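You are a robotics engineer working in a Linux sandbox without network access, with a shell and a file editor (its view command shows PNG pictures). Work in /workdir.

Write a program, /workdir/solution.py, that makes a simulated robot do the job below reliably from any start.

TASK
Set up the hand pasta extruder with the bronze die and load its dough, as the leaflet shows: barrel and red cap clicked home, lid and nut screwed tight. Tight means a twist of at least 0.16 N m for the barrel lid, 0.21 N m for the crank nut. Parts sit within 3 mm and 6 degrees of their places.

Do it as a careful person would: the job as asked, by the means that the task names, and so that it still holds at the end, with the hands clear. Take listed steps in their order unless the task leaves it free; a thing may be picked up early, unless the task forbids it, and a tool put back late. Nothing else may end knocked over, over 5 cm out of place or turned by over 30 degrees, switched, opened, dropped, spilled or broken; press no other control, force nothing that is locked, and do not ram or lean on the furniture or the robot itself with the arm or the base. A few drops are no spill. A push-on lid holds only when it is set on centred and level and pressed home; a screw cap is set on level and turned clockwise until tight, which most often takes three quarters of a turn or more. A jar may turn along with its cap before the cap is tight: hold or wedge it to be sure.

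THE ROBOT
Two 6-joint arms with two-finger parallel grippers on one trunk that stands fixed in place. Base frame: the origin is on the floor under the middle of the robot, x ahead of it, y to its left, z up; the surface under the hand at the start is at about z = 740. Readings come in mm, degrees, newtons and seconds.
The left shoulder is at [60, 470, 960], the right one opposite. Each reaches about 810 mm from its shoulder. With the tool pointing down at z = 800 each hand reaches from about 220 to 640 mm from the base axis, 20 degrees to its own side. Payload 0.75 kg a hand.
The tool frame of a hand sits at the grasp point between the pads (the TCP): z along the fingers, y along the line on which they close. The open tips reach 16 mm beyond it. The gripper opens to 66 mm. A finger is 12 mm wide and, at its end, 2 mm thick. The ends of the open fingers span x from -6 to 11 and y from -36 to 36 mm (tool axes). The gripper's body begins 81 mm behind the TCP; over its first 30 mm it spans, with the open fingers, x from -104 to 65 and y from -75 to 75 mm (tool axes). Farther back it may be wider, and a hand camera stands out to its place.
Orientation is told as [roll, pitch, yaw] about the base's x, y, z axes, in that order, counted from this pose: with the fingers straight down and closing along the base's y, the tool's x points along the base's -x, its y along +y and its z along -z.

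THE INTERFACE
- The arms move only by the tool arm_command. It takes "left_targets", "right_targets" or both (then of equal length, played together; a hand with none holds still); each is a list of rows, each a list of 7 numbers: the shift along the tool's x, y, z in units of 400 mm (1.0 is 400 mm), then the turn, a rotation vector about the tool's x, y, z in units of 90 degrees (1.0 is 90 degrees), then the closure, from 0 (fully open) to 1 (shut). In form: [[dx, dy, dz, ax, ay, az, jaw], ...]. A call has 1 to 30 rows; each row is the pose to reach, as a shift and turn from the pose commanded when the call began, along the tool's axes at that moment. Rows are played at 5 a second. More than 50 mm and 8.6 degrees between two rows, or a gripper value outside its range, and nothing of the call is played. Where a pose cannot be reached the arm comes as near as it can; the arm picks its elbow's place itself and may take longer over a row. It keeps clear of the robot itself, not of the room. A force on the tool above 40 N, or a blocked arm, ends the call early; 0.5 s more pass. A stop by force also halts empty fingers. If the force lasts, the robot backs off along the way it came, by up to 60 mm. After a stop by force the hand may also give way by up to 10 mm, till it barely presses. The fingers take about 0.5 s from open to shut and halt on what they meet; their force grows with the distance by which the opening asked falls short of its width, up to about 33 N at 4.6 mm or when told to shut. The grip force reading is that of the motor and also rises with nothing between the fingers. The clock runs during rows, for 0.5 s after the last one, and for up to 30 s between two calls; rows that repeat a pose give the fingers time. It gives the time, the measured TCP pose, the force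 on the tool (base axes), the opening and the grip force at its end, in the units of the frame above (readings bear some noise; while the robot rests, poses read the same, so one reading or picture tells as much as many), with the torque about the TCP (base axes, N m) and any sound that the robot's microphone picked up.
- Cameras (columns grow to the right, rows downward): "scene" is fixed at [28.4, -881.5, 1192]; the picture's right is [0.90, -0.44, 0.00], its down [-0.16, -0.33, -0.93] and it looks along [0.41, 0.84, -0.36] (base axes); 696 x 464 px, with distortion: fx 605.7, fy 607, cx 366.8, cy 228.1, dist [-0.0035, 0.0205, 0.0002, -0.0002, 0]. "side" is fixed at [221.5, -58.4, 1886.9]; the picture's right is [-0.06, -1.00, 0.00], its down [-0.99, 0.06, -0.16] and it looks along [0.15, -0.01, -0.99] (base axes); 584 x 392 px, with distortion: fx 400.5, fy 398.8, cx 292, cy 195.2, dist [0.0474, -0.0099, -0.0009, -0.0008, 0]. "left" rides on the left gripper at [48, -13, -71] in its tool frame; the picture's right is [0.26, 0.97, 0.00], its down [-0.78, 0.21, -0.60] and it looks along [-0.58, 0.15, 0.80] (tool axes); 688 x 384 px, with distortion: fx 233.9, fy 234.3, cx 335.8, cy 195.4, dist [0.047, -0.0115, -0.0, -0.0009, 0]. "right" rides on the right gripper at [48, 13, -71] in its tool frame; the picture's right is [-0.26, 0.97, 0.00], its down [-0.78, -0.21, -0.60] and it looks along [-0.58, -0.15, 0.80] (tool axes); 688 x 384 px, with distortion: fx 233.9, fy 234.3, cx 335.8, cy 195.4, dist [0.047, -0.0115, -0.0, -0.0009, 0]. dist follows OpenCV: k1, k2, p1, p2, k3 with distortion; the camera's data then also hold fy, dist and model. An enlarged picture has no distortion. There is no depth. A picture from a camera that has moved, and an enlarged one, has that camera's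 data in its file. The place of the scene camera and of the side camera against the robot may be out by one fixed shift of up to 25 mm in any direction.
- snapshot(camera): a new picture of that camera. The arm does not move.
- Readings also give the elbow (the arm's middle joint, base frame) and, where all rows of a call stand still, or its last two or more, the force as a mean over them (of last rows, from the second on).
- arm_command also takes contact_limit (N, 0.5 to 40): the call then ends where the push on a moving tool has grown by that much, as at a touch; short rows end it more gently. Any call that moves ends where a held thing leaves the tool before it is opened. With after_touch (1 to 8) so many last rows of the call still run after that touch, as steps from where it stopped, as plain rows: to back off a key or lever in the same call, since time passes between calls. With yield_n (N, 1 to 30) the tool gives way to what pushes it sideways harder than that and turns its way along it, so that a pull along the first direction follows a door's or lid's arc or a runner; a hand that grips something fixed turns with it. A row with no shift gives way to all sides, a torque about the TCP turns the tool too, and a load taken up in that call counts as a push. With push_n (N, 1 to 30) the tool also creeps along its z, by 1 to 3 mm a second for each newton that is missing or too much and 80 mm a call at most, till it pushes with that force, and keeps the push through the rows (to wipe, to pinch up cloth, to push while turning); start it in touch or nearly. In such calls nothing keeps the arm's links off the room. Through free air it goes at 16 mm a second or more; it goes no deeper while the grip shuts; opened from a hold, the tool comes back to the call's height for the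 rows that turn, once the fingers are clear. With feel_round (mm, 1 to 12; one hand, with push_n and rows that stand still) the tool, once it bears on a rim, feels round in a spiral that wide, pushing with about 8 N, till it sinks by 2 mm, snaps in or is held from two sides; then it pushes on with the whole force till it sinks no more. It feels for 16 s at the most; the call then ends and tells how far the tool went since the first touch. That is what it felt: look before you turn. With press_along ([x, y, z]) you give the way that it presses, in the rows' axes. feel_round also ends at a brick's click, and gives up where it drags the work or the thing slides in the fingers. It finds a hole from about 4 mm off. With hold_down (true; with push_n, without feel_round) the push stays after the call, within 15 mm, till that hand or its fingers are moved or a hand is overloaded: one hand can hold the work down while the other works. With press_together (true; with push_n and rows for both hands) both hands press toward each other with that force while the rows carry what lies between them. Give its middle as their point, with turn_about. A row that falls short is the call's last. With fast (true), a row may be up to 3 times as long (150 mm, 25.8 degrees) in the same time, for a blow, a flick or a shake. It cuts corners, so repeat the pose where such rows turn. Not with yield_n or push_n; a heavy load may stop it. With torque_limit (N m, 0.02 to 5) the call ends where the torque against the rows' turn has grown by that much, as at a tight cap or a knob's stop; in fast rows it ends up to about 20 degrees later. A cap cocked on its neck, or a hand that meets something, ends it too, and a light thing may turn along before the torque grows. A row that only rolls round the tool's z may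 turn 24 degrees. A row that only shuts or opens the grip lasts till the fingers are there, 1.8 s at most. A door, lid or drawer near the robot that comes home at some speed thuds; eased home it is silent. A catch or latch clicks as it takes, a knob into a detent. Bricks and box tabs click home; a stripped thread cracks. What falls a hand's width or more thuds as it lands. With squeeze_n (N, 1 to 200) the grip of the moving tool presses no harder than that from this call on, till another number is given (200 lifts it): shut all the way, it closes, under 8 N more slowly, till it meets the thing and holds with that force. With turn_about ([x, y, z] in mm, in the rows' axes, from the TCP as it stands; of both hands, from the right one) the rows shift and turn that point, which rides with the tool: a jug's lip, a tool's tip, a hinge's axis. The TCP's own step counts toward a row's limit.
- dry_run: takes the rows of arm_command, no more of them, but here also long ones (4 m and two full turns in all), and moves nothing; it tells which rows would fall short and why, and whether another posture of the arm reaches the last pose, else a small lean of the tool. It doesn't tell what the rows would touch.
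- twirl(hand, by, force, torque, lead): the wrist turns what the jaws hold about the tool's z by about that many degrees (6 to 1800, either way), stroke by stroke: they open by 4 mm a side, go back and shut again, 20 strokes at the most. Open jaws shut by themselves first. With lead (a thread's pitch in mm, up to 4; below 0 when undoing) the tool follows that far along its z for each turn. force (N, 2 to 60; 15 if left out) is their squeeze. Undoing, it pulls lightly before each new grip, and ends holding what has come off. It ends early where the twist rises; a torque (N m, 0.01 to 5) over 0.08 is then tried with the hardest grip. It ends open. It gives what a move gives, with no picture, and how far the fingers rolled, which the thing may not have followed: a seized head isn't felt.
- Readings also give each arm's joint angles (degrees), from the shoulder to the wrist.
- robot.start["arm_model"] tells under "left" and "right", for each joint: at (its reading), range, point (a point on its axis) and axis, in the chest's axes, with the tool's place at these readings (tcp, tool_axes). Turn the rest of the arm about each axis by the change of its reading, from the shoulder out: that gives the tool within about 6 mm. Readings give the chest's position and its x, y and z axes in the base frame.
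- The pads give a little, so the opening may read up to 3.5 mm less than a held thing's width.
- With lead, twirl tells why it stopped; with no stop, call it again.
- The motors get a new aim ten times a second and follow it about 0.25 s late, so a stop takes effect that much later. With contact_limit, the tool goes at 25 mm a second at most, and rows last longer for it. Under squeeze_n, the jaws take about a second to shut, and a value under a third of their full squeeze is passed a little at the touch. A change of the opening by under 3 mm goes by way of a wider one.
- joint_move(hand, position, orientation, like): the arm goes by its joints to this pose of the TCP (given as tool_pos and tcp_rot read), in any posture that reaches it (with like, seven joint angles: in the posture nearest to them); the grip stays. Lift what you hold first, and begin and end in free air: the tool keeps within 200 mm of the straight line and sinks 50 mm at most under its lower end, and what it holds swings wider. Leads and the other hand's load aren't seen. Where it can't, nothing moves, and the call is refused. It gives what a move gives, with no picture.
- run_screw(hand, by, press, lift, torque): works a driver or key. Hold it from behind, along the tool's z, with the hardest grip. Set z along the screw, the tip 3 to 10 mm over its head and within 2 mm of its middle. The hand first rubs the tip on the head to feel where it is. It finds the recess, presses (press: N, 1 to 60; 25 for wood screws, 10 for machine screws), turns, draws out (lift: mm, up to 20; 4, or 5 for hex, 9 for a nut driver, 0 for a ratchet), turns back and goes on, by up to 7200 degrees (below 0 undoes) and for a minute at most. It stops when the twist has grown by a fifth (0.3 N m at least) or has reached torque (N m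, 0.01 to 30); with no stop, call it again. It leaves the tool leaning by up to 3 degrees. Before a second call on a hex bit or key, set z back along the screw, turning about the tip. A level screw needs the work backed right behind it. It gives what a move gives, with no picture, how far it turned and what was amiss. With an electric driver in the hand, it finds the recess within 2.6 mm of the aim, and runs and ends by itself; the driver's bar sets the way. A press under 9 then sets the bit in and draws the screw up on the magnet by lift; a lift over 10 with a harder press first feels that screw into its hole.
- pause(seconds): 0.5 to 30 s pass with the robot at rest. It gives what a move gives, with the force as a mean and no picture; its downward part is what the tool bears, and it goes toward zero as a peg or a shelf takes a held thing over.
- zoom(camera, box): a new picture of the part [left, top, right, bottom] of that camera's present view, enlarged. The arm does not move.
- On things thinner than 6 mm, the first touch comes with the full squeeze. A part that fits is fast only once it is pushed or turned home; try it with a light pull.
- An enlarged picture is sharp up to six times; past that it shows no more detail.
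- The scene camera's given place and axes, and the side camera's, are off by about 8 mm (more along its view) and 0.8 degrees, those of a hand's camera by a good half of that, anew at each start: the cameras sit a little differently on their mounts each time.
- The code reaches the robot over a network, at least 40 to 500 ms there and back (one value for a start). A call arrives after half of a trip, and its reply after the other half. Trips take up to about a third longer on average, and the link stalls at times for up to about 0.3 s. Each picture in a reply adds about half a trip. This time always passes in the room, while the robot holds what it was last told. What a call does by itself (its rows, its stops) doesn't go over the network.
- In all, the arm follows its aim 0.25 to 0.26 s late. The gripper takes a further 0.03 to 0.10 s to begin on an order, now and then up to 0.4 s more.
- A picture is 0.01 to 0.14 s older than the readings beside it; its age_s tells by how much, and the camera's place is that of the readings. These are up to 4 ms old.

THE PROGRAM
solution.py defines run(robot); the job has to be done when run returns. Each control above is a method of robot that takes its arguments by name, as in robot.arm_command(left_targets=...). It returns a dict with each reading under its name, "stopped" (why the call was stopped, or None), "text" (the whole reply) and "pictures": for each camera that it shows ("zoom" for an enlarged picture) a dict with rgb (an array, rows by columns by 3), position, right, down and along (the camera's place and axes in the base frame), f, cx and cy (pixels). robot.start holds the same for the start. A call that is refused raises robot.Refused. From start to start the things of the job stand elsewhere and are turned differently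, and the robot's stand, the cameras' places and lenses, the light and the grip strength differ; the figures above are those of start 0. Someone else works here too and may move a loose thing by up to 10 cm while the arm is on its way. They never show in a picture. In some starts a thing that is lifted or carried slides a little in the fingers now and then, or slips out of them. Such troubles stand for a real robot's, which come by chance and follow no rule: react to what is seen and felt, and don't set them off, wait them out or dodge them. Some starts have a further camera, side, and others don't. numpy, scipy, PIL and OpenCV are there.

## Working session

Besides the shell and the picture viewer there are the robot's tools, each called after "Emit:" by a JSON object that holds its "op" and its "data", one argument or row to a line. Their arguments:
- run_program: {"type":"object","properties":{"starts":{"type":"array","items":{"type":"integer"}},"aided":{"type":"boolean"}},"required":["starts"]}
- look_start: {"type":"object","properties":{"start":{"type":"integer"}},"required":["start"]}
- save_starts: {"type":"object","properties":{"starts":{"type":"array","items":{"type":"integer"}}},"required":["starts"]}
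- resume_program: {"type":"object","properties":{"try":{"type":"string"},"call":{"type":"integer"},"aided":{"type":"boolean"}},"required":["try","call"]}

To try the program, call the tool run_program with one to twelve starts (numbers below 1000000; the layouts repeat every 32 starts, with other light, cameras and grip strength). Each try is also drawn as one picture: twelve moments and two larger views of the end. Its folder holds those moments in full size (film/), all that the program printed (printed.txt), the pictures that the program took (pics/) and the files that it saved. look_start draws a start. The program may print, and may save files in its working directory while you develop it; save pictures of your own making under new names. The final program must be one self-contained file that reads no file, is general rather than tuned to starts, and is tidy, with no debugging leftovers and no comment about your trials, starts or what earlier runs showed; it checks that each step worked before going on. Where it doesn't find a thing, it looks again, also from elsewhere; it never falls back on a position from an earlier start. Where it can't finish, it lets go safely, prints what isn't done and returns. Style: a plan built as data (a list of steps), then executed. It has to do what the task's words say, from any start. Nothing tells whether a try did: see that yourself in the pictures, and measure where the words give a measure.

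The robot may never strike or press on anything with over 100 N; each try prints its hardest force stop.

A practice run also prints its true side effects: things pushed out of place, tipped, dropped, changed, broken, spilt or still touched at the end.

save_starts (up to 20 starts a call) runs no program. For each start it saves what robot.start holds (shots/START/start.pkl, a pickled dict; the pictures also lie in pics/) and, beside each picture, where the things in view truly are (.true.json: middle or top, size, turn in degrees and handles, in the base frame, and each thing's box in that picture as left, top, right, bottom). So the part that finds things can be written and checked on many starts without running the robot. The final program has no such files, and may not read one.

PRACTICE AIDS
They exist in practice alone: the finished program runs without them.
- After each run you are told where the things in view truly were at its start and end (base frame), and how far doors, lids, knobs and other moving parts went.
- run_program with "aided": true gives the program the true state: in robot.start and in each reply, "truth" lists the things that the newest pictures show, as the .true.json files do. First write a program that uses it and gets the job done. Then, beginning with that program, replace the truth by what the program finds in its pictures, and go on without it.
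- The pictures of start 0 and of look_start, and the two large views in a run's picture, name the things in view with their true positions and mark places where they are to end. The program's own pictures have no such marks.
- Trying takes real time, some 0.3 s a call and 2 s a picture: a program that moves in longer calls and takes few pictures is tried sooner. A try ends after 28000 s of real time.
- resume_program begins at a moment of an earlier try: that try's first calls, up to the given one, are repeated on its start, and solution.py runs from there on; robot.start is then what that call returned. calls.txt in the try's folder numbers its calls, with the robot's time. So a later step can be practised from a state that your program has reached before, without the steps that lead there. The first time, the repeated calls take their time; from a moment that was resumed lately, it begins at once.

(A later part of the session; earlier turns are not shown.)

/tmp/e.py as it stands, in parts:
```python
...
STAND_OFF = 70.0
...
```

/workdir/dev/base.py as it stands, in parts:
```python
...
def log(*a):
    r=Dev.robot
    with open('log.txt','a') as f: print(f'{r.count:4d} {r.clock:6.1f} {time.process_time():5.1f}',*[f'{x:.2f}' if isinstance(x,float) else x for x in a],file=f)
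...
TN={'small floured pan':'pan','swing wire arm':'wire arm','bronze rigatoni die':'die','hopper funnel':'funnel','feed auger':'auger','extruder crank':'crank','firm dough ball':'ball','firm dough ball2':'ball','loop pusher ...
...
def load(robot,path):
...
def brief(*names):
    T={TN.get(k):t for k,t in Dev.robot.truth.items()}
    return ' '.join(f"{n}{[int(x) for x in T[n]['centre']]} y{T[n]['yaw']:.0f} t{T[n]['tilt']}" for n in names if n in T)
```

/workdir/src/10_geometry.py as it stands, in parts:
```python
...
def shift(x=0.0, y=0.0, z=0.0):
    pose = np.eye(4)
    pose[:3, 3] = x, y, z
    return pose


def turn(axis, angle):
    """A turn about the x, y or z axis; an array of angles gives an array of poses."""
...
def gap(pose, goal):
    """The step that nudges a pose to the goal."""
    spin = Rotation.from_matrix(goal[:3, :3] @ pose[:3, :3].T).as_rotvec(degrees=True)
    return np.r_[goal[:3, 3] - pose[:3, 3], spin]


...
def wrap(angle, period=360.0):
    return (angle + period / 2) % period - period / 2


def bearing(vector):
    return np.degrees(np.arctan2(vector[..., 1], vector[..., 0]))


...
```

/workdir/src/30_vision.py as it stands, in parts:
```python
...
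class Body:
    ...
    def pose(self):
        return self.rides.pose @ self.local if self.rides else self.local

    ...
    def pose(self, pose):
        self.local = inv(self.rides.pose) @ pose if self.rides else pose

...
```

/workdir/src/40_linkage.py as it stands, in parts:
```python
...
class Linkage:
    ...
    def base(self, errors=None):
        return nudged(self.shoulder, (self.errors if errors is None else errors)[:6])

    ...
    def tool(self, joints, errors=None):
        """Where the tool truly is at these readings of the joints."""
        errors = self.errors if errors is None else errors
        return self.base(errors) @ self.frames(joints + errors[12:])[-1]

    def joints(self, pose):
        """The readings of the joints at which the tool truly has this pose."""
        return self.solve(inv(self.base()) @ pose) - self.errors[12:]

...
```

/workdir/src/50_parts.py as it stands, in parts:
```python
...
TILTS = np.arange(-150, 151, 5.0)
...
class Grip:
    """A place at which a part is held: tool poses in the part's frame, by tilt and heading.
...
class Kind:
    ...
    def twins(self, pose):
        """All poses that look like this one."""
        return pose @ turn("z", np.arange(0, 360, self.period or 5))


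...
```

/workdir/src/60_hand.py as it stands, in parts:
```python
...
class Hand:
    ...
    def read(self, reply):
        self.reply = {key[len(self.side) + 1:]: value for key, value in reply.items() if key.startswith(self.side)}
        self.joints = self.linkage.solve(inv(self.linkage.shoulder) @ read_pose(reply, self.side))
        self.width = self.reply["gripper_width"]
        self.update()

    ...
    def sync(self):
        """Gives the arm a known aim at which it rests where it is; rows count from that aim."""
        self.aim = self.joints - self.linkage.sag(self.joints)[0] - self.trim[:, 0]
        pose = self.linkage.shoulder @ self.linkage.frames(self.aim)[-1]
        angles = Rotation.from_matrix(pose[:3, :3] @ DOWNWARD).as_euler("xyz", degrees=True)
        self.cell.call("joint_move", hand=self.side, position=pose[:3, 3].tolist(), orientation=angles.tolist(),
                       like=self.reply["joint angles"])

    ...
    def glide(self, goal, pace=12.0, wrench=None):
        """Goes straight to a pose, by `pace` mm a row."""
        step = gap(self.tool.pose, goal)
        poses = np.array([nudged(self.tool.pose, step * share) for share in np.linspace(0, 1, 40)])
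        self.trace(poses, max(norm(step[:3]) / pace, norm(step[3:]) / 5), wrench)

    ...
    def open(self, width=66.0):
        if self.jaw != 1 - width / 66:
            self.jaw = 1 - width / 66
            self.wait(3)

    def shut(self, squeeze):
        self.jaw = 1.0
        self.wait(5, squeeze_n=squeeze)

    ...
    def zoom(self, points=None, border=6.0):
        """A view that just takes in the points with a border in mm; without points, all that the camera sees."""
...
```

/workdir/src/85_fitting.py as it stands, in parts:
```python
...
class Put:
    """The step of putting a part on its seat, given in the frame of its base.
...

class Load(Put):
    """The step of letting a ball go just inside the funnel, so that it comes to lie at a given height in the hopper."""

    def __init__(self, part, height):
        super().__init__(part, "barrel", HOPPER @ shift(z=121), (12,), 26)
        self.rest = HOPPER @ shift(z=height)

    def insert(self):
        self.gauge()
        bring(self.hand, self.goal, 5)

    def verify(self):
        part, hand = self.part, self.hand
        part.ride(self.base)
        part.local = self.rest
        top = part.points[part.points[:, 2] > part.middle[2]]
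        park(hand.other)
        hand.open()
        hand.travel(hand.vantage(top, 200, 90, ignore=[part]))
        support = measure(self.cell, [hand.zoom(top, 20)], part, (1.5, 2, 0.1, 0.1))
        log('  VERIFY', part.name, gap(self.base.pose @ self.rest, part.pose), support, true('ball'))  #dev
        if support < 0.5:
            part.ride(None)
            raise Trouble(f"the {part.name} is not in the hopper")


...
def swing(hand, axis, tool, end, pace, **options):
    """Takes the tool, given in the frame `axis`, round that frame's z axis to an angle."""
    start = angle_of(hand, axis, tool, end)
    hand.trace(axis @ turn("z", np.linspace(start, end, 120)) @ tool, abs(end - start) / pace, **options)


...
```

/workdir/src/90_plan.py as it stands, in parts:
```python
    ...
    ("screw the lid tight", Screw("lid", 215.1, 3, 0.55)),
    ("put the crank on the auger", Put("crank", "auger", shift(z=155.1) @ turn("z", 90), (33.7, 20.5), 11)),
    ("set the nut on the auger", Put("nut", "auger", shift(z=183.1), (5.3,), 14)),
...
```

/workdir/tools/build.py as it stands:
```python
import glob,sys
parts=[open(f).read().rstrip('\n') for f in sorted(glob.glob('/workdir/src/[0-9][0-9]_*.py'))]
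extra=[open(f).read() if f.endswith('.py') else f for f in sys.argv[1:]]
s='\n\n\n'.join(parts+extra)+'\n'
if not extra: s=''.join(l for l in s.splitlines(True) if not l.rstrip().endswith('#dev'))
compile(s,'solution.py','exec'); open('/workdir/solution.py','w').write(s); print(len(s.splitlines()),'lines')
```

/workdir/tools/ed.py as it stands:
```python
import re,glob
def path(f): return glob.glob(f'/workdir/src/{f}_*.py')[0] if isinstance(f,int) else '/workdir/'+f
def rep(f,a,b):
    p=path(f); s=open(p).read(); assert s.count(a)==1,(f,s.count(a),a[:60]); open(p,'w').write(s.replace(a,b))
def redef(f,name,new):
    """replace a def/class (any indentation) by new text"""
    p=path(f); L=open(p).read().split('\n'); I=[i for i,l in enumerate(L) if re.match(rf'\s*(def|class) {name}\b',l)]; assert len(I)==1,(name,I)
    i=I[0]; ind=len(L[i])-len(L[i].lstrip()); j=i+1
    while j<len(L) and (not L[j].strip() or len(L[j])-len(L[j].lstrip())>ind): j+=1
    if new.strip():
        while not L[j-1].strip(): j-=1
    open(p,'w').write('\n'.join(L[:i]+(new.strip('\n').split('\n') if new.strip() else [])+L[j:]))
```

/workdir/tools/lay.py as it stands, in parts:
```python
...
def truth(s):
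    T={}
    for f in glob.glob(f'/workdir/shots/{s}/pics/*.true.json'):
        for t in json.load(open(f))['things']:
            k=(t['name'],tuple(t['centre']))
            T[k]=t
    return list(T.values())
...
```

Emit:
{"op": "resume_program", "data": {
  "try": "021_start0",
  "call": 297,
  "aided": true
}}

```text
start 0: the program ran to its end; ended at 750 s after 25 calls; force stops 0; side effects: hp crank is still touched; picture: runs/036_start0/film.png
truly, at the start (base frame, mm): small floured pan middle [315.0, 118.0, 750.0], turned -175.0 degrees; swing wire arm middle [401.0, 437.0, 751.0], turned 90.0 degrees; bronze rigatoni die middle [390.0, -184.0, 751.0], turned -165.0 degrees; hopper funnel middle [523.0, 204.0, 758.0], turned -82.0 degrees; feed auger middle [610.0, -134.0, 834.0], turned 101.0 degrees; extruder crank middle [293.0, -325.0, 751.0], turned -83.0 degrees; firm dough ball middle [590.0, 276.0, 754.0], turned -146.0 degrees; firm dough ball middle [431.0, 226.0, 754.0], turned -3.0 degrees; loop pusher middle [449.0, 318.0, 786.0], turned 86.0 degrees; post cap middle [273.0, -41.0, 748.0], turned -165.0 degrees; extruder barrel middle [562.0, -469.0, 815.0], turned 85.0 degrees; barrel lid middle [629.0, 41.0, 755.0], turned 176.0 degrees; crank nut middle [389.0, -353.0, 749.0], turned -50.0 degrees; steel spaghetti die middle [306.0, -115.0, 751.0], turned -90.0 degrees; extruder stand middle [481.0, 6.0, 785.0], turned -90.0 degrees; dough board middle [521.0, 315.0, 744.0], turned -90.0 degrees
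truly, at the end (base frame, mm): small floured pan middle [315.0, 118.0, 750.0], turned -175.0 degrees; swing wire arm middle [410.0, 118.0, 801.0], turned 165.0 degrees; hopper funnel middle [469.0, -63.0, 932.0], turned -169.0 degrees; feed auger middle [471.0, 0.0, 926.0], turned 136.0 degrees; extruder crank middle [439.0, -34.0, 1015.0], turned -134.0 degrees; firm dough ball middle [590.0, 276.0, 754.0], turned -146.0 degrees; firm dough ball middle [431.0, 226.0, 754.0], turned -3.0 degrees; loop pusher middle [449.0, 318.0, 786.0], turned 86.0 degrees; post cap middle [471.0, 88.0, 821.0], turned -142.0 degrees; extruder barrel middle [470.0, -27.0, 892.0], turned -91.0 degrees; barrel lid middle [470.0, 0.0, 971.0], turned -163.0 degrees; crank nut middle [389.0, -353.0, 749.0], turned -50.0 degrees; extruder stand middle [481.0, 6.0, 785.0], turned -90.0 degrees; steel spaghetti die middle [306.0, -115.0, 751.0], turned -90.0 degrees; drying block middle [531.0, -275.0, 750.0], turned -90.0 degrees; leaflet middle [776.0, -16.0, 873.0], turned -91.0 degrees
<run_path>.Trouble: the right arm does not reach
```

```bash
cd /workdir && tools/lg 036 | sed -E 's/^ [0-9]+ [0-9.]+ [0-9.]+ //' | cut -c1-220 | grep -v "sight\|measure"
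```

```text
TEXT joint_move 
fetch crank 4.53
take crank right tilt 85.00 moved [-0.3 0.4 0.3 0.1 -0.1 -0.4]
close in [0.2 0.4 0.2]
peck 33.70 27.03 [-0.3 -0.6 0 0.2 -0.3 0.1] offset [0 0 0.]
peck 20.50 8.16 [-1 0.7 0 -0.2 0.2 0.3] offset [0.2 0.3 0 ]
down [-1.1 0.4 0.6 0.5 -0.2 0.3]
Traceback (most recent call last):
 File "solution.py", line 1896, in run
 try: experiment(robot)
 ~~~~~~~~~~^^^^^^^
 File "solution.py", line 1914, in experiment
 PLAN[9][1](cell); PLAN[10][1](cell); acc('on')
 ~~~~~~~~~~^^^^^^
 File "solution.py", line 1570, in __call__
 release(self.hand)
 ~~~~~~~^^^^^^^^^^^
 File "solution.py", line 1482, in release
 hand.glide(hand.tool.pose @ shift(z=-STAND_OFF), 10)
 ~~~~~~~~~~^^^^^^^^^^^^^^^^^^^^^^^^^^^^^^^^^^^^^^^^^^
 File "solution.py", line 1016, in glide
 self.trace(poses, max(norm(step[:3]) / pace, norm(step[3:]) / 5), wrench)
 ~~~~~~~~~~^^^^^^^^^^^^^^^^^^^^^^^^^^^^^^^^^^^^^^^^^^^^^^^^^^^^^^^^^^^^^^^
 File "solution.py", line 1007, in trace
 raise Trouble(f"the {self.side} arm does not reach")
<run_path>.Trouble: the right arm does not reach

END
```

```bash
cd /workdir && python3 - <<'E'
exec(open('tools/ed.py').read())
rep(80,'''    hand.glide(hand.tool.pose @ shift(z=-STAND_OFF), 10)
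''','''    poses = hand.tool.pose @ np.array([shift(z=-back) for back in np.linspace(0, STAND_OFF, 15)])
    slack = hand.linkage.slack(hand.linkage.joints(poses))
    hand.glide(poses[np.minimum.accumulate(slack) >= min(slack[0], -2)][-1], 10)
''')
rep(85,'''class Load(Put):''','''class Key(Put):
    """The step of putting the crank on the auger's square, pointing to the left and toward the robot."""

    def offer(self):
        seats = self.base.kind.twins(self.seat)
        self.seat = seats[np.abs(wrap(bearing((self.base.pose @ seats)[:, :, 0]) - 125)).argmin()]
        super().offer()


class Load(Put):''')
rep(90,'''Put("crank", "auger", shift(z=155.1) @ turn("z", 90),''','''Key("crank", "auger", shift(z=155.1),''')
E
python3 tools/build.py dev/base.py dev/e7.py
```

```text
1948 lines
```

Emit:
{"op": "resume_program", "data": {
  "try": "021_start0",
  "call": 297,
  "aided": true
}}

```text
start 0: the program ran to its end; ended at 1330 s after 294 calls; force stops 0; side effects: none; picture: runs/037_start0/film.png
truly, at the start (base frame, mm): small floured pan middle [315.0, 118.0, 750.0], turned -175.0 degrees; swing wire arm middle [401.0, 437.0, 751.0], turned 90.0 degrees; bronze rigatoni die middle [390.0, -184.0, 751.0], turned -165.0 degrees; hopper funnel middle [523.0, 204.0, 758.0], turned -82.0 degrees; feed auger middle [610.0, -134.0, 834.0], turned 101.0 degrees; extruder crank middle [293.0, -325.0, 751.0], turned -83.0 degrees; firm dough ball middle [590.0, 276.0, 754.0], turned -146.0 degrees; firm dough ball middle [431.0, 226.0, 754.0], turned -3.0 degrees; loop pusher middle [449.0, 318.0, 786.0], turned 86.0 degrees; post cap middle [273.0, -41.0, 748.0], turned -165.0 degrees; extruder barrel middle [562.0, -469.0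, 815.0], turned 85.0 degrees; barrel lid middle [629.0, 41.0, 755.0], turned 176.0 degrees; crank nut middle [389.0, -353.0, 749.0], turned -50.0 degrees; steel spaghetti die middle [306.0, -115.0, 751.0], turned -90.0 degrees; extruder stand middle [481.0, 6.0, 785.0], turned -90.0 degrees; dough board middle [521.0, 315.0, 744.0], turned -90.0 degrees
truly, at the end (base frame, mm): small floured pan middle [315.0, 118.0, 750.0], turned -175.0 degrees; swing wire arm middle [410.0, 118.0, 801.0], turned 165.0 degrees; hopper funnel middle [475.0, -55.0, 939.0], turned -168.0 degrees; feed auger middle [476.0, 8.0, 927.0], turned 87.0 degrees; extruder crank middle [475.0, 59.0, 1016.0], turned 95.0 degrees; firm dough ball middle [590.0, 276.0, 754.0], turned -146.0 degrees; firm dough ball middle [431.0, 226.0, 754.0], turned -3.0 degrees; loop pusher middle [449.0, 318.0, 786.0], turned 86.0 degrees; post cap middle [471.0, 88.0, 821.0], turned -142.0 degrees; extruder barrel middle [473.0, -22.0, 896.0], turned -91.0 degrees; barrel lid middle [476.0, 11.0, 972.0], turned -163.0 degrees; crank nut middle [479.0, 16.0, 1018.0], turned 45.0 degrees; extruder stand middle [481.0, 6.0, 785.0], turned -90.0 degrees; steel spaghetti die middle [306.0, -115.0, 751.0], turned -90.0 degrees; leaflet middle [776.0, -16.0, 873.0], turned -91.0 degrees; dough board middle [521.0, 315.0, 744.0], turned -90.0 degrees
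<run_path>.Stopped: stopped in row 5 (right hand): the held thing left the tool; the commanded pose is now the measured one
```

```bash
cd /workdir && tools/lg 037 | sed -E 's/^ [0-9]+ [0-9.]+ [0-9.]+ //' | cut -c1-220 | grep -v "sight\|measure"
```

```text
TEXT joint_move 
fetch crank 4.43
take crank right tilt 85.00 moved [-0.3 0.5 0.3 0.2 -0.1 -0.4]
close in [0.9 0.6 0.5]
peck 33.70 23.00 [-0.9 0.9 0 -0.3 0 0.1] offset [0 0 0.]
peck 20.50 9.31 [-0.7 -0.5 0 -0.3 0.4 0.1] offset [0.5 -0.4 0 ]
down [-0.2 -0.3 0.5 0.1 -0.2 0 ]
VERIFY crank [0.1 -0.6 0.2 1.9 -2.4 -0.6] 0.59 crank[430, 25, 1015] y148 t6
fetch nut 2.68
take nut right tilt 30.00 moved [-0.5 2 0.6 0 0 0 ]
close in [-0.3 0.3 -0.1]
peck 5.30 -0.23 [0.2 -0.8 0 0 -0.4 -0.2] offset [0 0 0.]
down [0.2 -0.8 -0.2 0 -0.4 -0.2]
VERIFY nut [0.2 0 -0.4 -0.3 -0.2 0 ] 0.91 nut[469, 1, 1023] y-113 t1
on T 0 aug 147 Tz 0.01 F -2.2 [0 0 0.] 40.70 nut[469, 1, 1023] y-113 t1 crank[431, 25, 1016] y147 t5
lead 137.16 50.00 180.00
close in [-0.2 0.1 0.1]
led T 0 aug 93 Tz 0.02 F -1.9 [0 0 0.] 40.70 nut[470, 1, 1023] y-167 t1 crank[467, 45, 1016] y93 t5
close in [-0.4 1.9 1.5]
0 -0.24 T 101 aug 91 Tz -0.06 F -2.4 [0.3 0 1.9] 26.90 nut[472, 0, 1022] y90 t1 crank[469, 45, 1016] y93 t4
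1 -0.36 T 202 aug 90 Tz 0.01 F 0.6 [0.9 0.1 2.5] 26.70 nut[470, 0, 1022] y-12 t0 crank[469, 44, 1016] y91 t4
2 0.52 T 304 aug 90 Tz 0.11 F -0.9 [1.1 0.2 2.6] 26.70 nut[472, 0, 1022] y-114 t1 crank[469, 44, 1016] y91 t5
3 -0.60 T 405 aug 90 Tz 0.06 F 0.3 [1.2 0.2 2.6] 26.90 nut[471, 0, 1022] y145 t0 crank[469, 44, 1016] y91 t5
4 0.79 T 508 aug 90 Tz 0.14 F 0.6 [1.3 0.3 2.6] 26.90 nut[472, 0, 1021] y42 t1 crank[469, 45, 1016] y91 t5
5 -0.63 T 610 aug 89 Tz 0.09 F -0.4 [1.3 0.3 2.5] 26.70 nut[470, -1, 1021] y-61 t0 crank[469, 44, 1016] y90 t6
6 0.56 T 713 aug 89 Tz 0.07 F 0 [1.3 0.3 2.5] 26.70 nut[470, 0, 1021] y-164 t0 crank[469, 45, 1016] y90 t6
7 -0.97 T 817 aug 90 Tz 0.08 F 0.4 [1.3 0.3 2.5] 26.90 nut[470, -1, 1020] y93 t0 crank[469, 44, 1016] y90 t5
8 -0.68 T 918 aug 89 Tz 0.02 F 0.5 [1.3 0.3 2.5] 26.70 nut[469, -1, 1020] y-9 t0 crank[468, 44, 1016] y90 t5
9 -0.40 T 1021 aug 90 Tz -0.02 F -0.2 [1.3 0.3 2.5] 26.70 nut[471, 1, 1020] y-111 t0 crank[469, 45, 1016] y90 t5
10 -1.23 T 1124 aug 90 Tz -0.05 F 0.5 [1.4 0.3 2.5] 26.70 nut[471, 0, 1020] y146 t1 crank[469, 45, 1016] y91 t6
11 -0.44 T 1227 aug 89 Tz 0 F 0.3 [1.4 0.3 2.5] 26.90 nut[471, 0, 1019] y42 t0 crank[469, 45, 1016] y90 t5
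12 0.95 T 1329 aug 89 Tz 0.1 F -0.7 [1.3 0.3 2.5] 26.70 nut[470, -1, 1019] y-60 t0 crank[469, 44, 1016] y90 t6
13 -0.38 T 1433 aug 90 Tz 0.08 F -0.1 [1.4 0.3 2.5] 26.70 nut[471, 0, 1019] y-163 t0 crank[469, 44, 1016] y90 t5
14 -0.28 T 1536 aug 89 Tz -0.05 F 0.7 [1.3 0.3 2.5] 26.90 nut[470, 0, 1018] y93 t0 crank[469, 44, 1016] y90 t5
15 1.40 T 1638 aug 88 Tz -0.04 F 0.1 [1.3 0.3 2.5] 26.70 nut[469, 0, 1018] y-10 t0 crank[468, 44, 1017] y90 t5
16 0.28 T 1739 aug 87 Tz 0 F -0.1 [1.3 0.3 2.5] 26.70 nut[470, 0, 1018] y-112 t1 crank[469, 44, 1017] y90 t4
17 -0.24 T 1839 aug 87 Tz 0.12 F 0.6 [1.3 0.3 2.5] 26.90 nut[470, 0, 1018] y148 t0 crank[469, 44, 1017] y90 t3
18 2.76 T 1941 aug 87 Tz 0.13 F 0.1 [1.3 0.3 2.5] 26.90 nut[471, -1, 1017] y46 t0 crank[469, 43, 1018] y91 t2
19 94 T 1952 aug 85 Tz -0.06 F 0.6 [1.3 0.3 2.4] 26.70 nut[469, 1, 1017] y33 t1 crank[468, 45, 1017] y90 t2
19 80 T 1966 aug 85 Tz 0.11 F 0.5 [1.3 0.3 2.4] 26.70 nut[470, 1, 1017] y19 t1 crank[469, 45, 1017] y91 t2
19 66 T 1980 aug 85 Tz 0.11 F -0.3 [1.3 0.3 2.4] 26.70 nut[470, 1, 1017] y5 t1 crank[469, 45, 1018] y91 t2
19 52 T 1994 aug 85 Tz 0.05 F 0.2 [1.4 0.4 2.5] 26.70 nut[470, 1, 1017] y-9 t1 crank[469, 44, 1018] y91 t2
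19 38 T 2008 aug 85 Tz 0.05 F 0 [1.4 0.4 2.5] 26.70 nut[471, 1, 1017] y-23 t1 crank[470, 44, 1018] y92 t1
19 24 T 2022 aug 85 Tz 0.1 F -0.2 [1.4 0.4 2.5] 26.70 nut[471, 0, 1017] y-37 t0 crank[470, 43, 1018] y92 t1
19 10 T 2036 aug 85 Tz -0.04 F 1 [1.4 0.4 2.5] 26.70 nut[471, 0, 1017] y-51 t0 crank[470, 43, 1018] y92 t1
20 94 T 2048 aug 83 Tz 0.03 F 0 [1.3 0.4 2.4] 26.70 nut[468, 1, 1017] y-65 t1 crank[468, 45, 1018] y90 t2
20 80 T 2063 aug 84 Tz 0.08 F 0.9 [1.4 0.4 2.4] 26.70 nut[471, 2, 1017] y-79 t1 crank[469, 45, 1018] y91 t2
20 66 T 2077 aug 84 Tz -0.02 F -0.1 [1.4 0.4 2.4] 26.70 nut[471, 2, 1018] y-93 t1 crank[470, 45, 1018] y92 t2
20 52 T 2091 aug 84 Tz 0.07 F 0.1 [1.4 0.4 2.4] 26.70 nut[471, 1, 1017] y-107 t1 crank[470, 44, 1018] y92 t1
20 38 T 2106 aug 85 Tz 0.02 F 0.3 [1.5 0.5 2.6] 26.70 nut[472, 2, 1017] y-121 t1 crank[470, 45, 1018] y92 t1
20 24 T 2119 aug 84 Tz 0.06 F 0.3 [1.5 0.5 2.6] 26.70 nut[472, 1, 1017] y-135 t1 crank[470, 44, 1018] y92 t1
20 10 T 2133 aug 84 Tz -0.04 F -0.4 [1.6 0.5 2.7] 26.70 nut[472, 0, 1017] y-149 t1 crank[470, 43, 1019] y92 t1
21 94 T 2147 aug 83 Tz 0.12 F 0.7 [1.4 0.4 2.6] 26.70 nut[469, 2, 1017] y-164 t1 crank[469, 45, 1018] y91 t1
21 89 T 2152 aug 83 Tz 0.13 F -0.4 [1.5 0.5 2.6] 26.70 nut[470, 2, 1017] y-169 t1 crank[469, 45, 1018] y91 t1
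21 84 T 2157 aug 83 Tz 0.09 F 0.7 [1.7 0.7 2.6] 26.70 nut[471, 2, 1017] y-174 t1 crank[470, 45, 1018] y91 t1
21 79 T 2162 aug 83 Tz 0.14 F -0.1 [1.8 0.7 2.6] 26.70 nut[470, 2, 1017] y-179 t1 crank[469, 45, 1018] y91 t1
21 74 T 2167 aug 83 Tz 0.16 F 0.3 [1.9 0.9 2.6] 26.70 nut[470, 2, 1017] y176 t1 crank[470, 45, 1018] y91 t1
21 69 T 2171 aug 82 Tz 0.07 F 0 [2.2 1 2.3] 26.70 nut[470, 2, 1017] y171 t1 crank[470, 45, 1018] y91 t1
21 64 T 2177 aug 83 Tz 0.17 F 0.7 [2.4 1.2 2.3] 26.70 nut[470, 2, 1017] y166 t1 crank[470, 45, 1018] y91 t1
21 59 T 2181 aug 82 Tz 0.02 F 0.4 [2.7 1.4 2.3] 26.70 nut[470, 2, 1017] y161 t1 crank[470, 45, 1018] y90 t1
21 54 T 2185 aug 82 Tz 0.13 F 1.5 [3.2 1.4 2.2] 26.70 nut[470, 2, 1017] y157 t1 crank[470, 45, 1018] y90 t1
21 49 T 2192 aug 83 Tz 0.03 F 0.5 [3.5 1.7 2.3] 26.70 nut[472, 2, 1017] y151 t1 crank[471, 45, 1018] y91 t1
21 44 T 2197 aug 83 Tz 0.13 F 0.5 [3.6 1.8 2.3] 26.70 nut[472, 2, 1017] y146 t1 crank[471, 45, 1018] y91 t1
21 39 T 2200 aug 82 Tz 0.09 F 0.3 [3.7 1.8 2.3] 26.70 nut[471, 2, 1017] y142 t1 crank[471, 45, 1018] y91 t1
21 34 T 2205 aug 82 Tz 0.15 F 0.8 [3.8 2.3 2.6] 26.70 nut[471, 2, 1017] y137 t1 crank[471, 45, 1018] y90 t1
21 29 T 2209 aug 81 Tz 0.14 F 0.6 [4 2.6 2.6] 26.70 nut[471, 2, 1017] y132 t1 crank[471, 45, 1018] y90 t1
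21 24 T 2214 aug 81 Tz 0.06 F 2 [4.1 2.7 2.5] 26.70 nut[470, 2, 1017] y127 t1 crank[471, 45, 1018] y89 t1
21 19 T 2219 aug 81 Tz 0.06 F 1.5 [4.2 2.8 2.5] 26.70 nut[470, 2, 1017] y122 t1 crank[471, 45, 1018] y89 t1
21 14 T 2222 aug 80 Tz 0.07 F 0.9 [4.6 3 2.4] 26.70 nut[470, 2, 1017] y118 t1 crank[471, 45, 1018] y89 t1
21 9 T 2227 aug 80 Tz 0.13 F 1.5 [5 3.3 2.4] 26.70 nut[470, 2, 1017] y113 t1 crank[471, 45, 1018] y88 t1
22 103 T 2229 aug 80 Tz 0.15 F 0.4 [3.3 1.8 2.4] 26.90 nut[467, 2, 1017] y111 t2 crank[469, 45, 1018] y88 t2
22 98 T 2233 aug 79 Tz 0.22 F 1.3 [3.6 2.1 2.4] 26.90 nut[468, 2, 1017] y106 t1 crank[469, 45, 1018] y88 t1
22 93 T 2237 aug 79 Tz 0.24 F 2 [4.5 3 2.4] 26.90 nut[468, 2, 1017] y102 t2 crank[470, 45, 1018] y87 t2
22 88 T 2242 aug 79 Tz 0.19 F 1.7 [4.6 3.1 2.4] 26.90 nut[468, 2, 1017] y97 t2 crank[470, 45, 1018] y87 t2
22 83 T 2246 aug 79 Tz 0.16 F 2.3 [5.3 3.5 2.1] 26.70 nut[468, 3, 1017] y93 t2 crank[470, 46, 1018] y87 t2
22 78 T 2250 aug 78 Tz 0.34 F 3.1 [5.4 3.6 2.2] 26.70 nut[468, 3, 1017] y88 t1 crank[470, 46, 1018] y87 t2
22 73 T 2252 aug 78 Tz 0.32 F 2 [5.8 3.7 2.2] 26.70 nut[468, 3, 1017] y86 t2 crank[470, 46, 1018] y86 t2
22 68 T 2256 aug 77 Tz 0.34 F 2.7 [6.5 4.5 2.4] 26.70 nut[468, 3, 1017] y81 t2 crank[471, 46, 1018] y86 t2
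22 63 T 2261 aug 77 Tz 0.16 F 2 [6.5 4.6 2.4] 26.70 nut[468, 3, 1017] y76 t1 crank[471, 46, 1018] y86 t2
22 58 T 2266 aug 77 Tz 0.27 F 1.6 [6.5 4.6 2.6] 26.70 nut[467, 3, 1017] y71 t1 crank[471, 46, 1018] y85 t2
22 53 T 2270 aug 77 Tz 0.16 F 2.5 [6.6 4.7 2.6] 26.70 nut[467, 3, 1017] y67 t1 crank[471, 46, 1018] y85 t2
22 48 T 2275 aug 77 Tz 0.14 F 1.6 [7.1 5.2 2.6] 26.70 nut[468, 4, 1017] y62 t1 crank[471, 46, 1018] y85 t1
22 43 T 2279 aug 76 Tz 0.1 F 2.1 [7.3 5.4 2.5] 26.70 nut[467, 4, 1017] y57 t1 crank[471, 47, 1018] y85 t2
22 38 T 2284 aug 76 Tz 0.33 F 2.6 [7.6 5.4 2.7] 26.70 nut[467, 4, 1017] y52 t2 crank[471, 47, 1018] y85 t2
22 33 T 2288 aug 76 Tz 0.3 F 2.4 [7.8 5.6 2.8] 26.70 nut[467, 3, 1017] y48 t1 crank[471, 46, 1018] y84 t2
22 28 T 2292 aug 75 Tz 0.26 F 2.3 [8.2 6 2.8] 26.70 nut[467, 4, 1017] y43 t1 crank[471, 47, 1018] y84 t2
22 23 T 2297 aug 75 Tz 0.35 F 5.1 [8.3 6.1 2.8] 26.70 nut[467, 4, 1017] y38 t1 crank[472, 47, 1018] y83 t2
22 18 T 2297 aug 74 Tz 0.27 F 2.8 [8.8 6.2 2.8] 26.90 nut[466, 4, 1017] y37 t2 crank[471, 47, 1018] y82 t2
22 13 T 2298 aug 74 Tz 0.35 F 2.2 [8.8 5.9 3.1] 26.90 nut[465, 4, 1017] y36 t2 crank[471, 46, 1018] y82 t2
22 8 T 2297 aug 73 Tz 0.34 F 2.6 [8.5 5.8 3.2] 26.90 nut[464, 3, 1017] y36 t2 crank[470, 46, 1019] y82 t2
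23 103 T 2298 aug 78 Tz 0.32 F 2 [3.8 2 2.7] 26.50 nut[466, 5, 1017] y40 t2 crank[468, 48, 1018] y86 t3
23 98 T 2298 aug 77 Tz 0.3 F 1.7 [4.9 3.1 2.5] 26.50 nut[466, 5, 1017] y39 t3 crank[469, 48, 1018] y86 t3
23 93 T 2300 aug 77 Tz 0.31 F 2.4 [5.7 3.8 2.4] 26.50 nut[466, 6, 1017] y37 t3 crank[470, 49, 1018] y85 t3
23 88 T 2300 aug 76 Tz 0.4 F 2.3 [6.6 4.9 2.3] 26.20 nut[467, 7, 1017] y36 t3 crank[470, 50, 1017] y85 t3
23 83 T 2301 aug 78 Tz 0.1 F 2.7 [6.6 5.2 2.1] 25.20 nut[469, 8, 1017] y37 t3 crank[471, 51, 1017] y87 t3
23 78 T 2301 aug 78 Tz 0.29 F 2 [6.8 5.5 2 ] 25.00 nut[470, 8, 1017] y37 t3 crank[472, 51, 1017] y87 t3
23 73 T 2302 aug 83 Tz 0.06 F 1.6 [4.8 3.7 1.9] 21.80 nut[475, 10, 1017] y41 t4 crank[474, 54, 1017] y92 t4
Traceback (most recent call last):
 File "solution.py", line 1907, in run
 try: experiment(robot)
 ~~~~~~~~~~^^^^^^^
 File "solution.py", line 1941, in experiment
 R.glide(ax@turn('z',a)@tool); acc(stroke,a)
 ~~~~~~~^^^^^^^^^^^^^^^^^^^^^
 File "solution.py", line 1016, in glide
 self.trace(poses, max(norm(step[:3]) / pace, norm(step[3:]) / 5), wrench)
 ~~~~~~~~~~^^^^^^^^^^^^^^^^^^^^^^^^^^^^^^^^^^^^^^^^^^^^^^^^^^^^^^^^^^^^^^^
 File "solution.py", line 1010, in trace
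 self.follow(np.array([np.interp(when, times, joint) for joint in path.T]).T, wrench, **options)
 ~~~~~~~~~~~^^^^^^^^^^^^^^^^^^^^^^^^^^^^^^^^^^^^^^^^^^^^^^^^^^^^^^^^^^^^^^^^^^^^^^^^^^^^^^^^^^^^
 File "solution.py", line 984, in follow
 self.send(np.vstack([aims, rests[-1]]), **options)
 ~~~~~~~~~^^^^^^^^^^^^^^^^^^^^^^^^^^^^^^^^^^^^^^^^^
 File "solution.py", line 962, in send
 raise Stopped(reply["stopped"])

END
```

```bash
cd /workdir && grep " 21 9 T\| 22 103 T" runs/037*/log.txt | cut -c1-60; cat > dev/e7.py <<'E'
def experiment(robot):
    cell=load(robot,'/workdir/runs/030_start0/ck/489.pkl'); L,R=cell.hands
    def Y(n): return [t for k,t in robot.truth.items() if TN.get(k)==n][0]['yaw']
    S=dict(last=113-80,total=2227)
    def acc(*tag):
        robot.zoom(camera='scene',box=[0,0,696,464]); now=Y('nut')-Y('auger')
        if S['last'] is not None: S['total']+=wrap(S['last']-now)
        S['last']=now; log(*tag,f"T {S['total']:.0f} Tz {R.reply['torque'][2]} F {L.reply['contact_force'][0]}",(L.tool.pose[:3,3]-S.get('l0',L.tool.pose[:3,3]))[0],R.width,brief('nut'),Y('crank'))
    R.sync(); R.open(40); S['l0']=L.tool.pose[:3,3].copy(); acc('start')
    ax=cell['stand'].pose@shift(z=267.8)
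    for tilt,past,low,hi,lo in [(60,16,3,110,50),(60,16,3,110,50),(70,16,-4,107,72),(70,25,-4,102,75),(70,10,-4,107,72)]:
        tool=Grip((0,0,7),28,past=past,low=low).poses[TILTS==tilt,0][0]; log('GRIP',tilt,past,low)
        R.open(40); swing(R,ax,S.get('tool',Grip((0,0,9),28,past=6,low=3).poses[TILTS==60,0][0]),90,7); R.glide(ax@turn('z',90)@tool); swing(R,ax,tool,hi,7); R.shut(200); S['tool']=tool
        log('miss',gap(ax@turn('z',hi)@tool,R.tool.pose)[:3]); Ts=[]
        for a in range(hi-7,lo-1,-7):
            R.glide(ax@turn('z',a)@tool); acc(a); Ts.append(S['total'])
            if len(Ts)>3 and Ts[-1]-Ts[-3]<3: break
    R.open(40); acc('open')
E
python3 tools/build.py dev/base.py dev/e7.py
```

```text
 527 1248.6  10.4 21 9 T 2227 aug 80.0 Tz 0.13 F 1.5 [5.  3.
 533 1260.6  10.4 22 103 T 2229 aug 80.0 Tz 0.15 F 0.4 [3.3 
1934 lines
```

Emit:
{"op": "resume_program", "data": {
  "try": "037_start0",
  "call": 527,
  "aided": true
}}

```text
start 0: the program ran to its end; ended at 1362 s after 83 calls; force stops 0; side effects: none; picture: runs/038_start0/film.png
truly, at the start (base frame, mm): small floured pan middle [315.0, 118.0, 750.0], turned -175.0 degrees; swing wire arm middle [401.0, 437.0, 751.0], turned 90.0 degrees; bronze rigatoni die middle [390.0, -184.0, 751.0], turned -165.0 degrees; hopper funnel middle [523.0, 204.0, 758.0], turned -82.0 degrees; feed auger middle [610.0, -134.0, 834.0], turned 101.0 degrees; extruder crank middle [293.0, -325.0, 751.0], turned -83.0 degrees; firm dough ball middle [590.0, 276.0, 754.0], turned -146.0 degrees; firm dough ball middle [431.0, 226.0, 754.0], turned -3.0 degrees; loop pusher middle [449.0, 318.0, 786.0], turned 86.0 degrees; post cap middle [273.0, -41.0, 748.0], turned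 -165.0 degrees; extruder barrel middle [562.0, -469.0, 815.0], turned 85.0 degrees; barrel lid middle [629.0, 41.0, 755.0], turned 176.0 degrees; crank nut middle [389.0, -353.0, 749.0], turned -50.0 degrees; steel spaghetti die middle [306.0, -115.0, 751.0], turned -90.0 degrees; extruder stand middle [481.0, 6.0, 785.0], turned -90.0 degrees; dough board middle [521.0, 315.0, 744.0], turned -90.0 degrees
truly, at the end (base frame, mm): small floured pan middle [315.0, 118.0, 750.0], turned -175.0 degrees; swing wire arm middle [410.0, 118.0, 801.0], turned 165.0 degrees; hopper funnel middle [468.0, -57.0, 937.0], turned -169.0 degrees; feed auger middle [469.0, 6.0, 927.0], turned 78.0 degrees; extruder crank middle [470.0, 56.0, 1017.0], turned 87.0 degrees; firm dough ball middle [590.0, 276.0, 754.0], turned -146.0 degrees; firm dough ball middle [431.0, 226.0, 754.0], turned -3.0 degrees; loop pusher middle [449.0, 318.0, 786.0], turned 86.0 degrees; post cap middle [471.0, 88.0, 821.0], turned -142.0 degrees; extruder barrel middle [469.0, -23.0, 895.0], turned -91.0 degrees; barrel lid middle [468.0, 9.0, 972.0], turned -163.0 degrees; crank nut middle [467.0, 13.0, 1018.0], turned 41.0 degrees; extruder stand middle [481.0, 6.0, 785.0], turned -90.0 degrees; steel spaghetti die middle [306.0, -115.0, 751.0], turned -90.0 degrees; leaflet middle [776.0, -16.0, 873.0], turned -91.0 degrees; dough board middle [521.0, 315.0, 744.0], turned -90.0 degrees
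```

```bash
cd /workdir && tools/lg 038 | sed -E 's/^ [0-9]+ [0-9.]+ [0-9.]+ //' | cut -c1-220 | grep -v "sight\|measure"
```

```text
TEXT joint_move 
start T 2227 Tz 0 F 1.1 0.00 39.70 nut[470, 2, 1017] y114 t1 90.00
GRIP 60 16 3
miss [1.3 -0.2 0.2]
103 T 2229 Tz 0.19 F 1.4 -0.31 26.70 nut[469, 3, 1017] y111 t2 89.00
96 T 2234 Tz 0.14 F 0.7 -0.21 26.70 nut[468, 3, 1017] y106 t2 88.00
89 T 2240 Tz 0.33 F 2.1 0.51 26.70 nut[469, 3, 1017] y100 t1 88.00
82 T 2247 Tz 0.21 F 0.2 0.72 26.70 nut[468, 3, 1017] y93 t2 88.00
75 T 2252 Tz 0.34 F 1.6 0.92 26.70 nut[468, 3, 1017] y87 t2 88.00
68 T 2252 Tz 0.25 F 1.4 1.52 26.20 nut[468, 3, 1017] y86 t2 87.00
61 T 2258 Tz 0.3 F 1.7 1.91 26.20 nut[468, 3, 1017] y80 t2 86.00
54 T 2265 Tz 0.31 F 3.3 2.02 26.20 nut[468, 3, 1017] y73 t2 86.00
GRIP 60 16 3
miss [0.4 -0.3 0.4]
103 T 2267 Tz 0.32 F 1.5 0.68 26.70 nut[468, 4, 1017] y72 t2 87.00
96 T 2273 Tz 0.35 F 1.7 1.20 26.70 nut[468, 4, 1017] y65 t2 87.00
89 T 2279 Tz 0.25 F 1.3 1.61 26.70 nut[467, 5, 1017] y59 t2 86.00
82 T 2285 Tz 0.4 F 2.7 2.42 26.70 nut[467, 5, 1017] y53 t2 86.00
75 T 2290 Tz 0.39 F 2.5 2.71 26.70 nut[467, 5, 1017] y47 t2 86.00
68 T 2296 Tz 0.41 F 2.5 2.91 26.70 nut[467, 5, 1017] y41 t2 85.00
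61 T 2297 Tz 0.16 F 1.3 2.72 26.50 nut[467, 5, 1017] y40 t2 85.00
54 T 2297 Tz 0.2 F 1.9 2.63 26.50 nut[466, 5, 1017] y39 t2 85.00
GRIP 70 16 -4
miss [-0.2 -0.3 1.4]
100 T 2297 Tz 0.37 F 2 0.08 26.50 nut[467, 6, 1017] y42 t3 87.00
93 T 2297 Tz 0.26 F 1.5 0.49 26.50 nut[467, 6, 1017] y41 t3 87.00
86 T 2297 Tz 0.22 F 1.1 0.35 25.80 nut[466, 6, 1017] y41 t3 86.00
79 T 2296 Tz 0.17 F 2.2 0.26 25.60 nut[465, 5, 1017] y41 t3 86.00
GRIP 70 25 -4
miss [0 -0.6 0.1]
95 T 2297 Tz 0.35 F 2.3 0.27 23.90 nut[466, 6, 1017] y41 t3 86.00
88 T 2297 Tz 0.23 F 0.9 0.66 23.70 nut[466, 7, 1017] y40 t3 86.00
81 T 2297 Tz 0.2 F 2.2 0.57 23.50 nut[465, 7, 1017] y39 t3 85.00
GRIP 70 10 -4
miss [0.2 -0.1 0 ]
100 T 2297 Tz 0.22 F 2.1 -0.18 26.50 nut[466, 8, 1017] y41 t3 86.00
93 T 2297 Tz 0.5 F 3.1 0.91 26.50 nut[466, 9, 1017] y40 t4 85.00
86 T 2298 Tz 0.52 F 3.5 2.40 26.50 nut[464, 11, 1018] y37 t4 83.00
79 T 2297 Tz 0.38 F 2.8 3.36 25.80 nut[468, 13, 1018] y40 t4 85.00
open T 2297 Tz 0.07 F -0.4 -0.07 39.90 nut[467, 13, 1018] y41 t4 87.00
END
```

```bash
cd /workdir && for r in 017 018 019; do echo == $r;  tools/lg $r | grep -v measure | sed -E 's/^ [0-9]+ [0-9.]+ [0-9.]+ //; s/dq \[[^]]*\]//; s/F \[[^]]*\]//; s/z \[.*//' | cut -c1-110 | grep "yaw\|turn\|end\|stop" | sed -E 's/\[[-0-9. ]+\] *T/T/' | paste - - | head -32 | tail -22; done
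```

```text
== 017
[471, -2, 979] yaw 178 tilt 1 	turn -30 T [0.09, 0.13, -0.1]  w 22.90
turn -60 T [-0.15, 0.03, 0.02]  w 22.90	[471, -2, 979] yaw 119 tilt 1 
turn 30 T [-0.13, -0.07, 0.07]  w 22.50	turn 0 T [0.15, 0.15, 0]  w 22.50
turn -30 T [0.03, 0.19, -0.02]  w 22.50	turn -60 T [-0.2, 0.09, 0.04]  w 22.50
[471, -3, 978] yaw -1 tilt 1 	turn 30 T [-0.14, -0.18, 0.05]  w 22.70
turn 0 T [0.02, 0.08, -0.03]  w 22.70	turn -30 T [0, 0.15, -0.02]  w 22.70
turn -60 T [-0.13, 0.08, 0]  w 22.70	[471, -2, 977] yaw -120 tilt 1 
turn 30 T [0.01, 0.12, 0.15]  w 22.90	turn 0 T [-0.09, 0.03, -0.05]  w 22.90
turn -30 T [-0.14, 0.06, -0.04]  w 22.90	turn -60 T [-0.02, 0.03, -0.05]  w 22.90
[471, -3, 976] yaw 122 tilt 1 	turn 30 T [0.03, 0.09, 0.13]  w 22.50
turn 0 T [-0.05, 0, -0.01]  w 22.50	turn -30 T [0.07, 0.18, -0.12]  w 22.50
turn -60 T [0.03, 0.22, -0.11]  w 22.50	[470, -2, 975] yaw 2 tilt 1 
turn 30 T [-0.15, -0.02, -0.01]  w 22.70	turn 0 T [-0.09, 0, 0.02]  w 22.70
turn -30 T [0.08, 0.05, 0.01]  w 22.70	turn -60 T [-0.14, -0.01, 0]  w 22.70
[472, -3, 974] yaw -118 tilt 1 	turn 30 T [0.09, -0.08, -0.03]  w 22.70
turn 0 T [0.24, 0.1, 0.08]  w 22.70	turn -30 T [-0.06, -0.08, 0.03]  w 22.70
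turn -60 T [0.03, 0.12, -0.03]  w 22.70	[472, -2, 973] yaw 123 tilt 1 
== 018
turn 30 T [0.08, 0.11, 0.13]  w 22.50	turn 20 T [-0.04, 0.06, -0.11]  w 22.50
turn 10 T [0.07, 0.12, 0.1]  w 22.50	turn 0 T [-0.08, -0.15, 0.04]  w 22.50
turn -10 T [0.12, 0.14, -0.04]  w 22.50	turn -20 T [0.1, 0.1, 0.05]  w 22.50
turn -30 T [-0.13, -0.03, -0.03]  w 22.50	turn -40 T [-0.11, 0.03, 0.03]  w 22.50
turn -50 T [-0.11, 0.04, 0.05]  w 22.50	turn -60 T [0.16, 0.27, -0.06]  w 22.50
[470, -3, 972] yaw 5 tilt 1 	turn 50 T [0.18, 0.08, 0.08]  w 22.70
turn 40 T [0.13, 0.12, 0.09]  w 22.70	turn 30 T [-0.06, -0.01, -0.06]  w 22.70
turn 20 T [-0.05, -0.04, 0.09]  w 22.70	turn 10 T [-0.07, 0.02, -0.03]  w 22.70
turn 0 T [-0.01, 0.01, 0.01]  w 22.70	turn -10 T [-0.08, -0.1, 0.04]  w 22.70
turn -20 T [-0.04, -0.12, 0.06]  w 22.70	turn -30 T [-0.12, -0.05, 0.01]  w 22.70
turn -40 T [-0.06, -0.1, 0.1]  w 22.70	turn -50 T [-0.01, -0.03, 0.08]  w 22.70
turn -60 T [0.21, 0.15, -0.01]  w 22.70	[471, -2, 971] yaw -116 tilt 1 
turn 50 T [0.03, 0.03, 0.03]  w 22.70	turn 40 T [0.16, 0.14, 0.09]  w 22.70
turn 30 T [0.13, 0.13, 0.04]  w 22.70	turn 20 T [0.1, 0.14, -0.02]  w 22.70
turn 10 T [0.11, 0.1, 0.17]  w 22.70	turn 0 T [0.05, 0.04, 0.22]  w 22.50
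turn -10 T [-0.19, -0.04, 0.12]  w 22.50	turn -20 T [-0.15, 0.15, 0.24]  w 22.30
turn -30 T [0, 0.03, 0.27]  w 22.50	turn -40 T [-0.14, 0.1, 0.33]  w 22.70
turn -50 T [0.2, 0.23, -0.36]  w 22.70	turn -60 T [-0.17, -0.01, 0.25]  w 22.50
[471, -2, 970] yaw 178 tilt 1 	turn 50 T [0.01, 0.02, 0.16]  w 22.50
turn 40 T [0.14, 0.05, 0.03]  w 22.10	 hand.follow(hand.linkage.joints(goal@turn('z',a+(b-a)*paced((a-b)/4))@tool)); a=b
 self.send(np.vstack([aims, rests[-1]]))	 File "solution.py", line 950, in send
 raise Trouble(f"the {self.side} arm was stopped ({reply['stopped']})")	
== 019
[480, -7, 972] yaw 179 tilt 4 	[480, -7, 972] yaw 179 tilt 4 
[480, -7, 972] yaw 179 tilt 4 	[474, -2, 971] yaw 179 tilt 1 
[470, 0, 970] yaw 179 tilt 0 	[471, 0, 970] yaw 179 tilt 0 
[469, 1, 971] yaw 180 tilt 1 	[472, -1, 971] yaw 180 tilt 1 
turn -1 T [0.09, 0.23, 0.23]  w 56.90	[472, -1, 970] yaw 179 tilt 1 
turn -2 T [0.25, 0.05, 0.48]  w 56.90	[473, -1, 970] yaw 178 tilt 1 
turn -3 T [-0.01, 0.24, 0.34]  w 56.90	[474, 0, 970] yaw 178 tilt 1 
turn -4 T [0.11, 0.1, 0.51]  w 56.70	[473, 0, 970] yaw 178 tilt 1 
turn -5 T [0.17, 0.09, 0.74]  w 56.70	[474, 0, 970] yaw 178 tilt 1 
turn -6 T [-0.2, 0.08, 0.79]  w 56.70	[474, 0, 970] yaw 178 tilt 1 
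turn -7 T [-0.1, 0.05, 0.8]  w 56.50	[474, 0, 971] yaw 178 tilt 1 
turn -8 T [0.01, -0.04, 1.18]  w 56.70	[474, 0, 971] yaw 177 tilt 1 
turn -9 T [-0.23, 0.16, 1.02]  w 56.70	[474, 0, 971] yaw 177 tilt 1 
turn -10 T [-0.21, 0.09, 1]  w 56.70	[473, 1, 970] yaw 177 tilt 1 
turn -11 T [0.03, 0.26, 1.17]  w 56.90	[473, 1, 970] yaw 177 tilt 1 
turn -12 T [-0.05, 0.28, 1.04]  w 57.10	[473, 1, 971] yaw 177 tilt 1 
turn -13 T [0.01, 0.2, 0.94]  w 57.30	[473, 1, 971] yaw 177 tilt 1 
turn -14 T [-0.15, 0.11, 0.85]  w 57.50	[473, 1, 971] yaw 177 tilt 1 
turn -15 T [-0.24, 0.17, 0.5]  w 57.50	[472, 1, 970] yaw 177 tilt 1 
```

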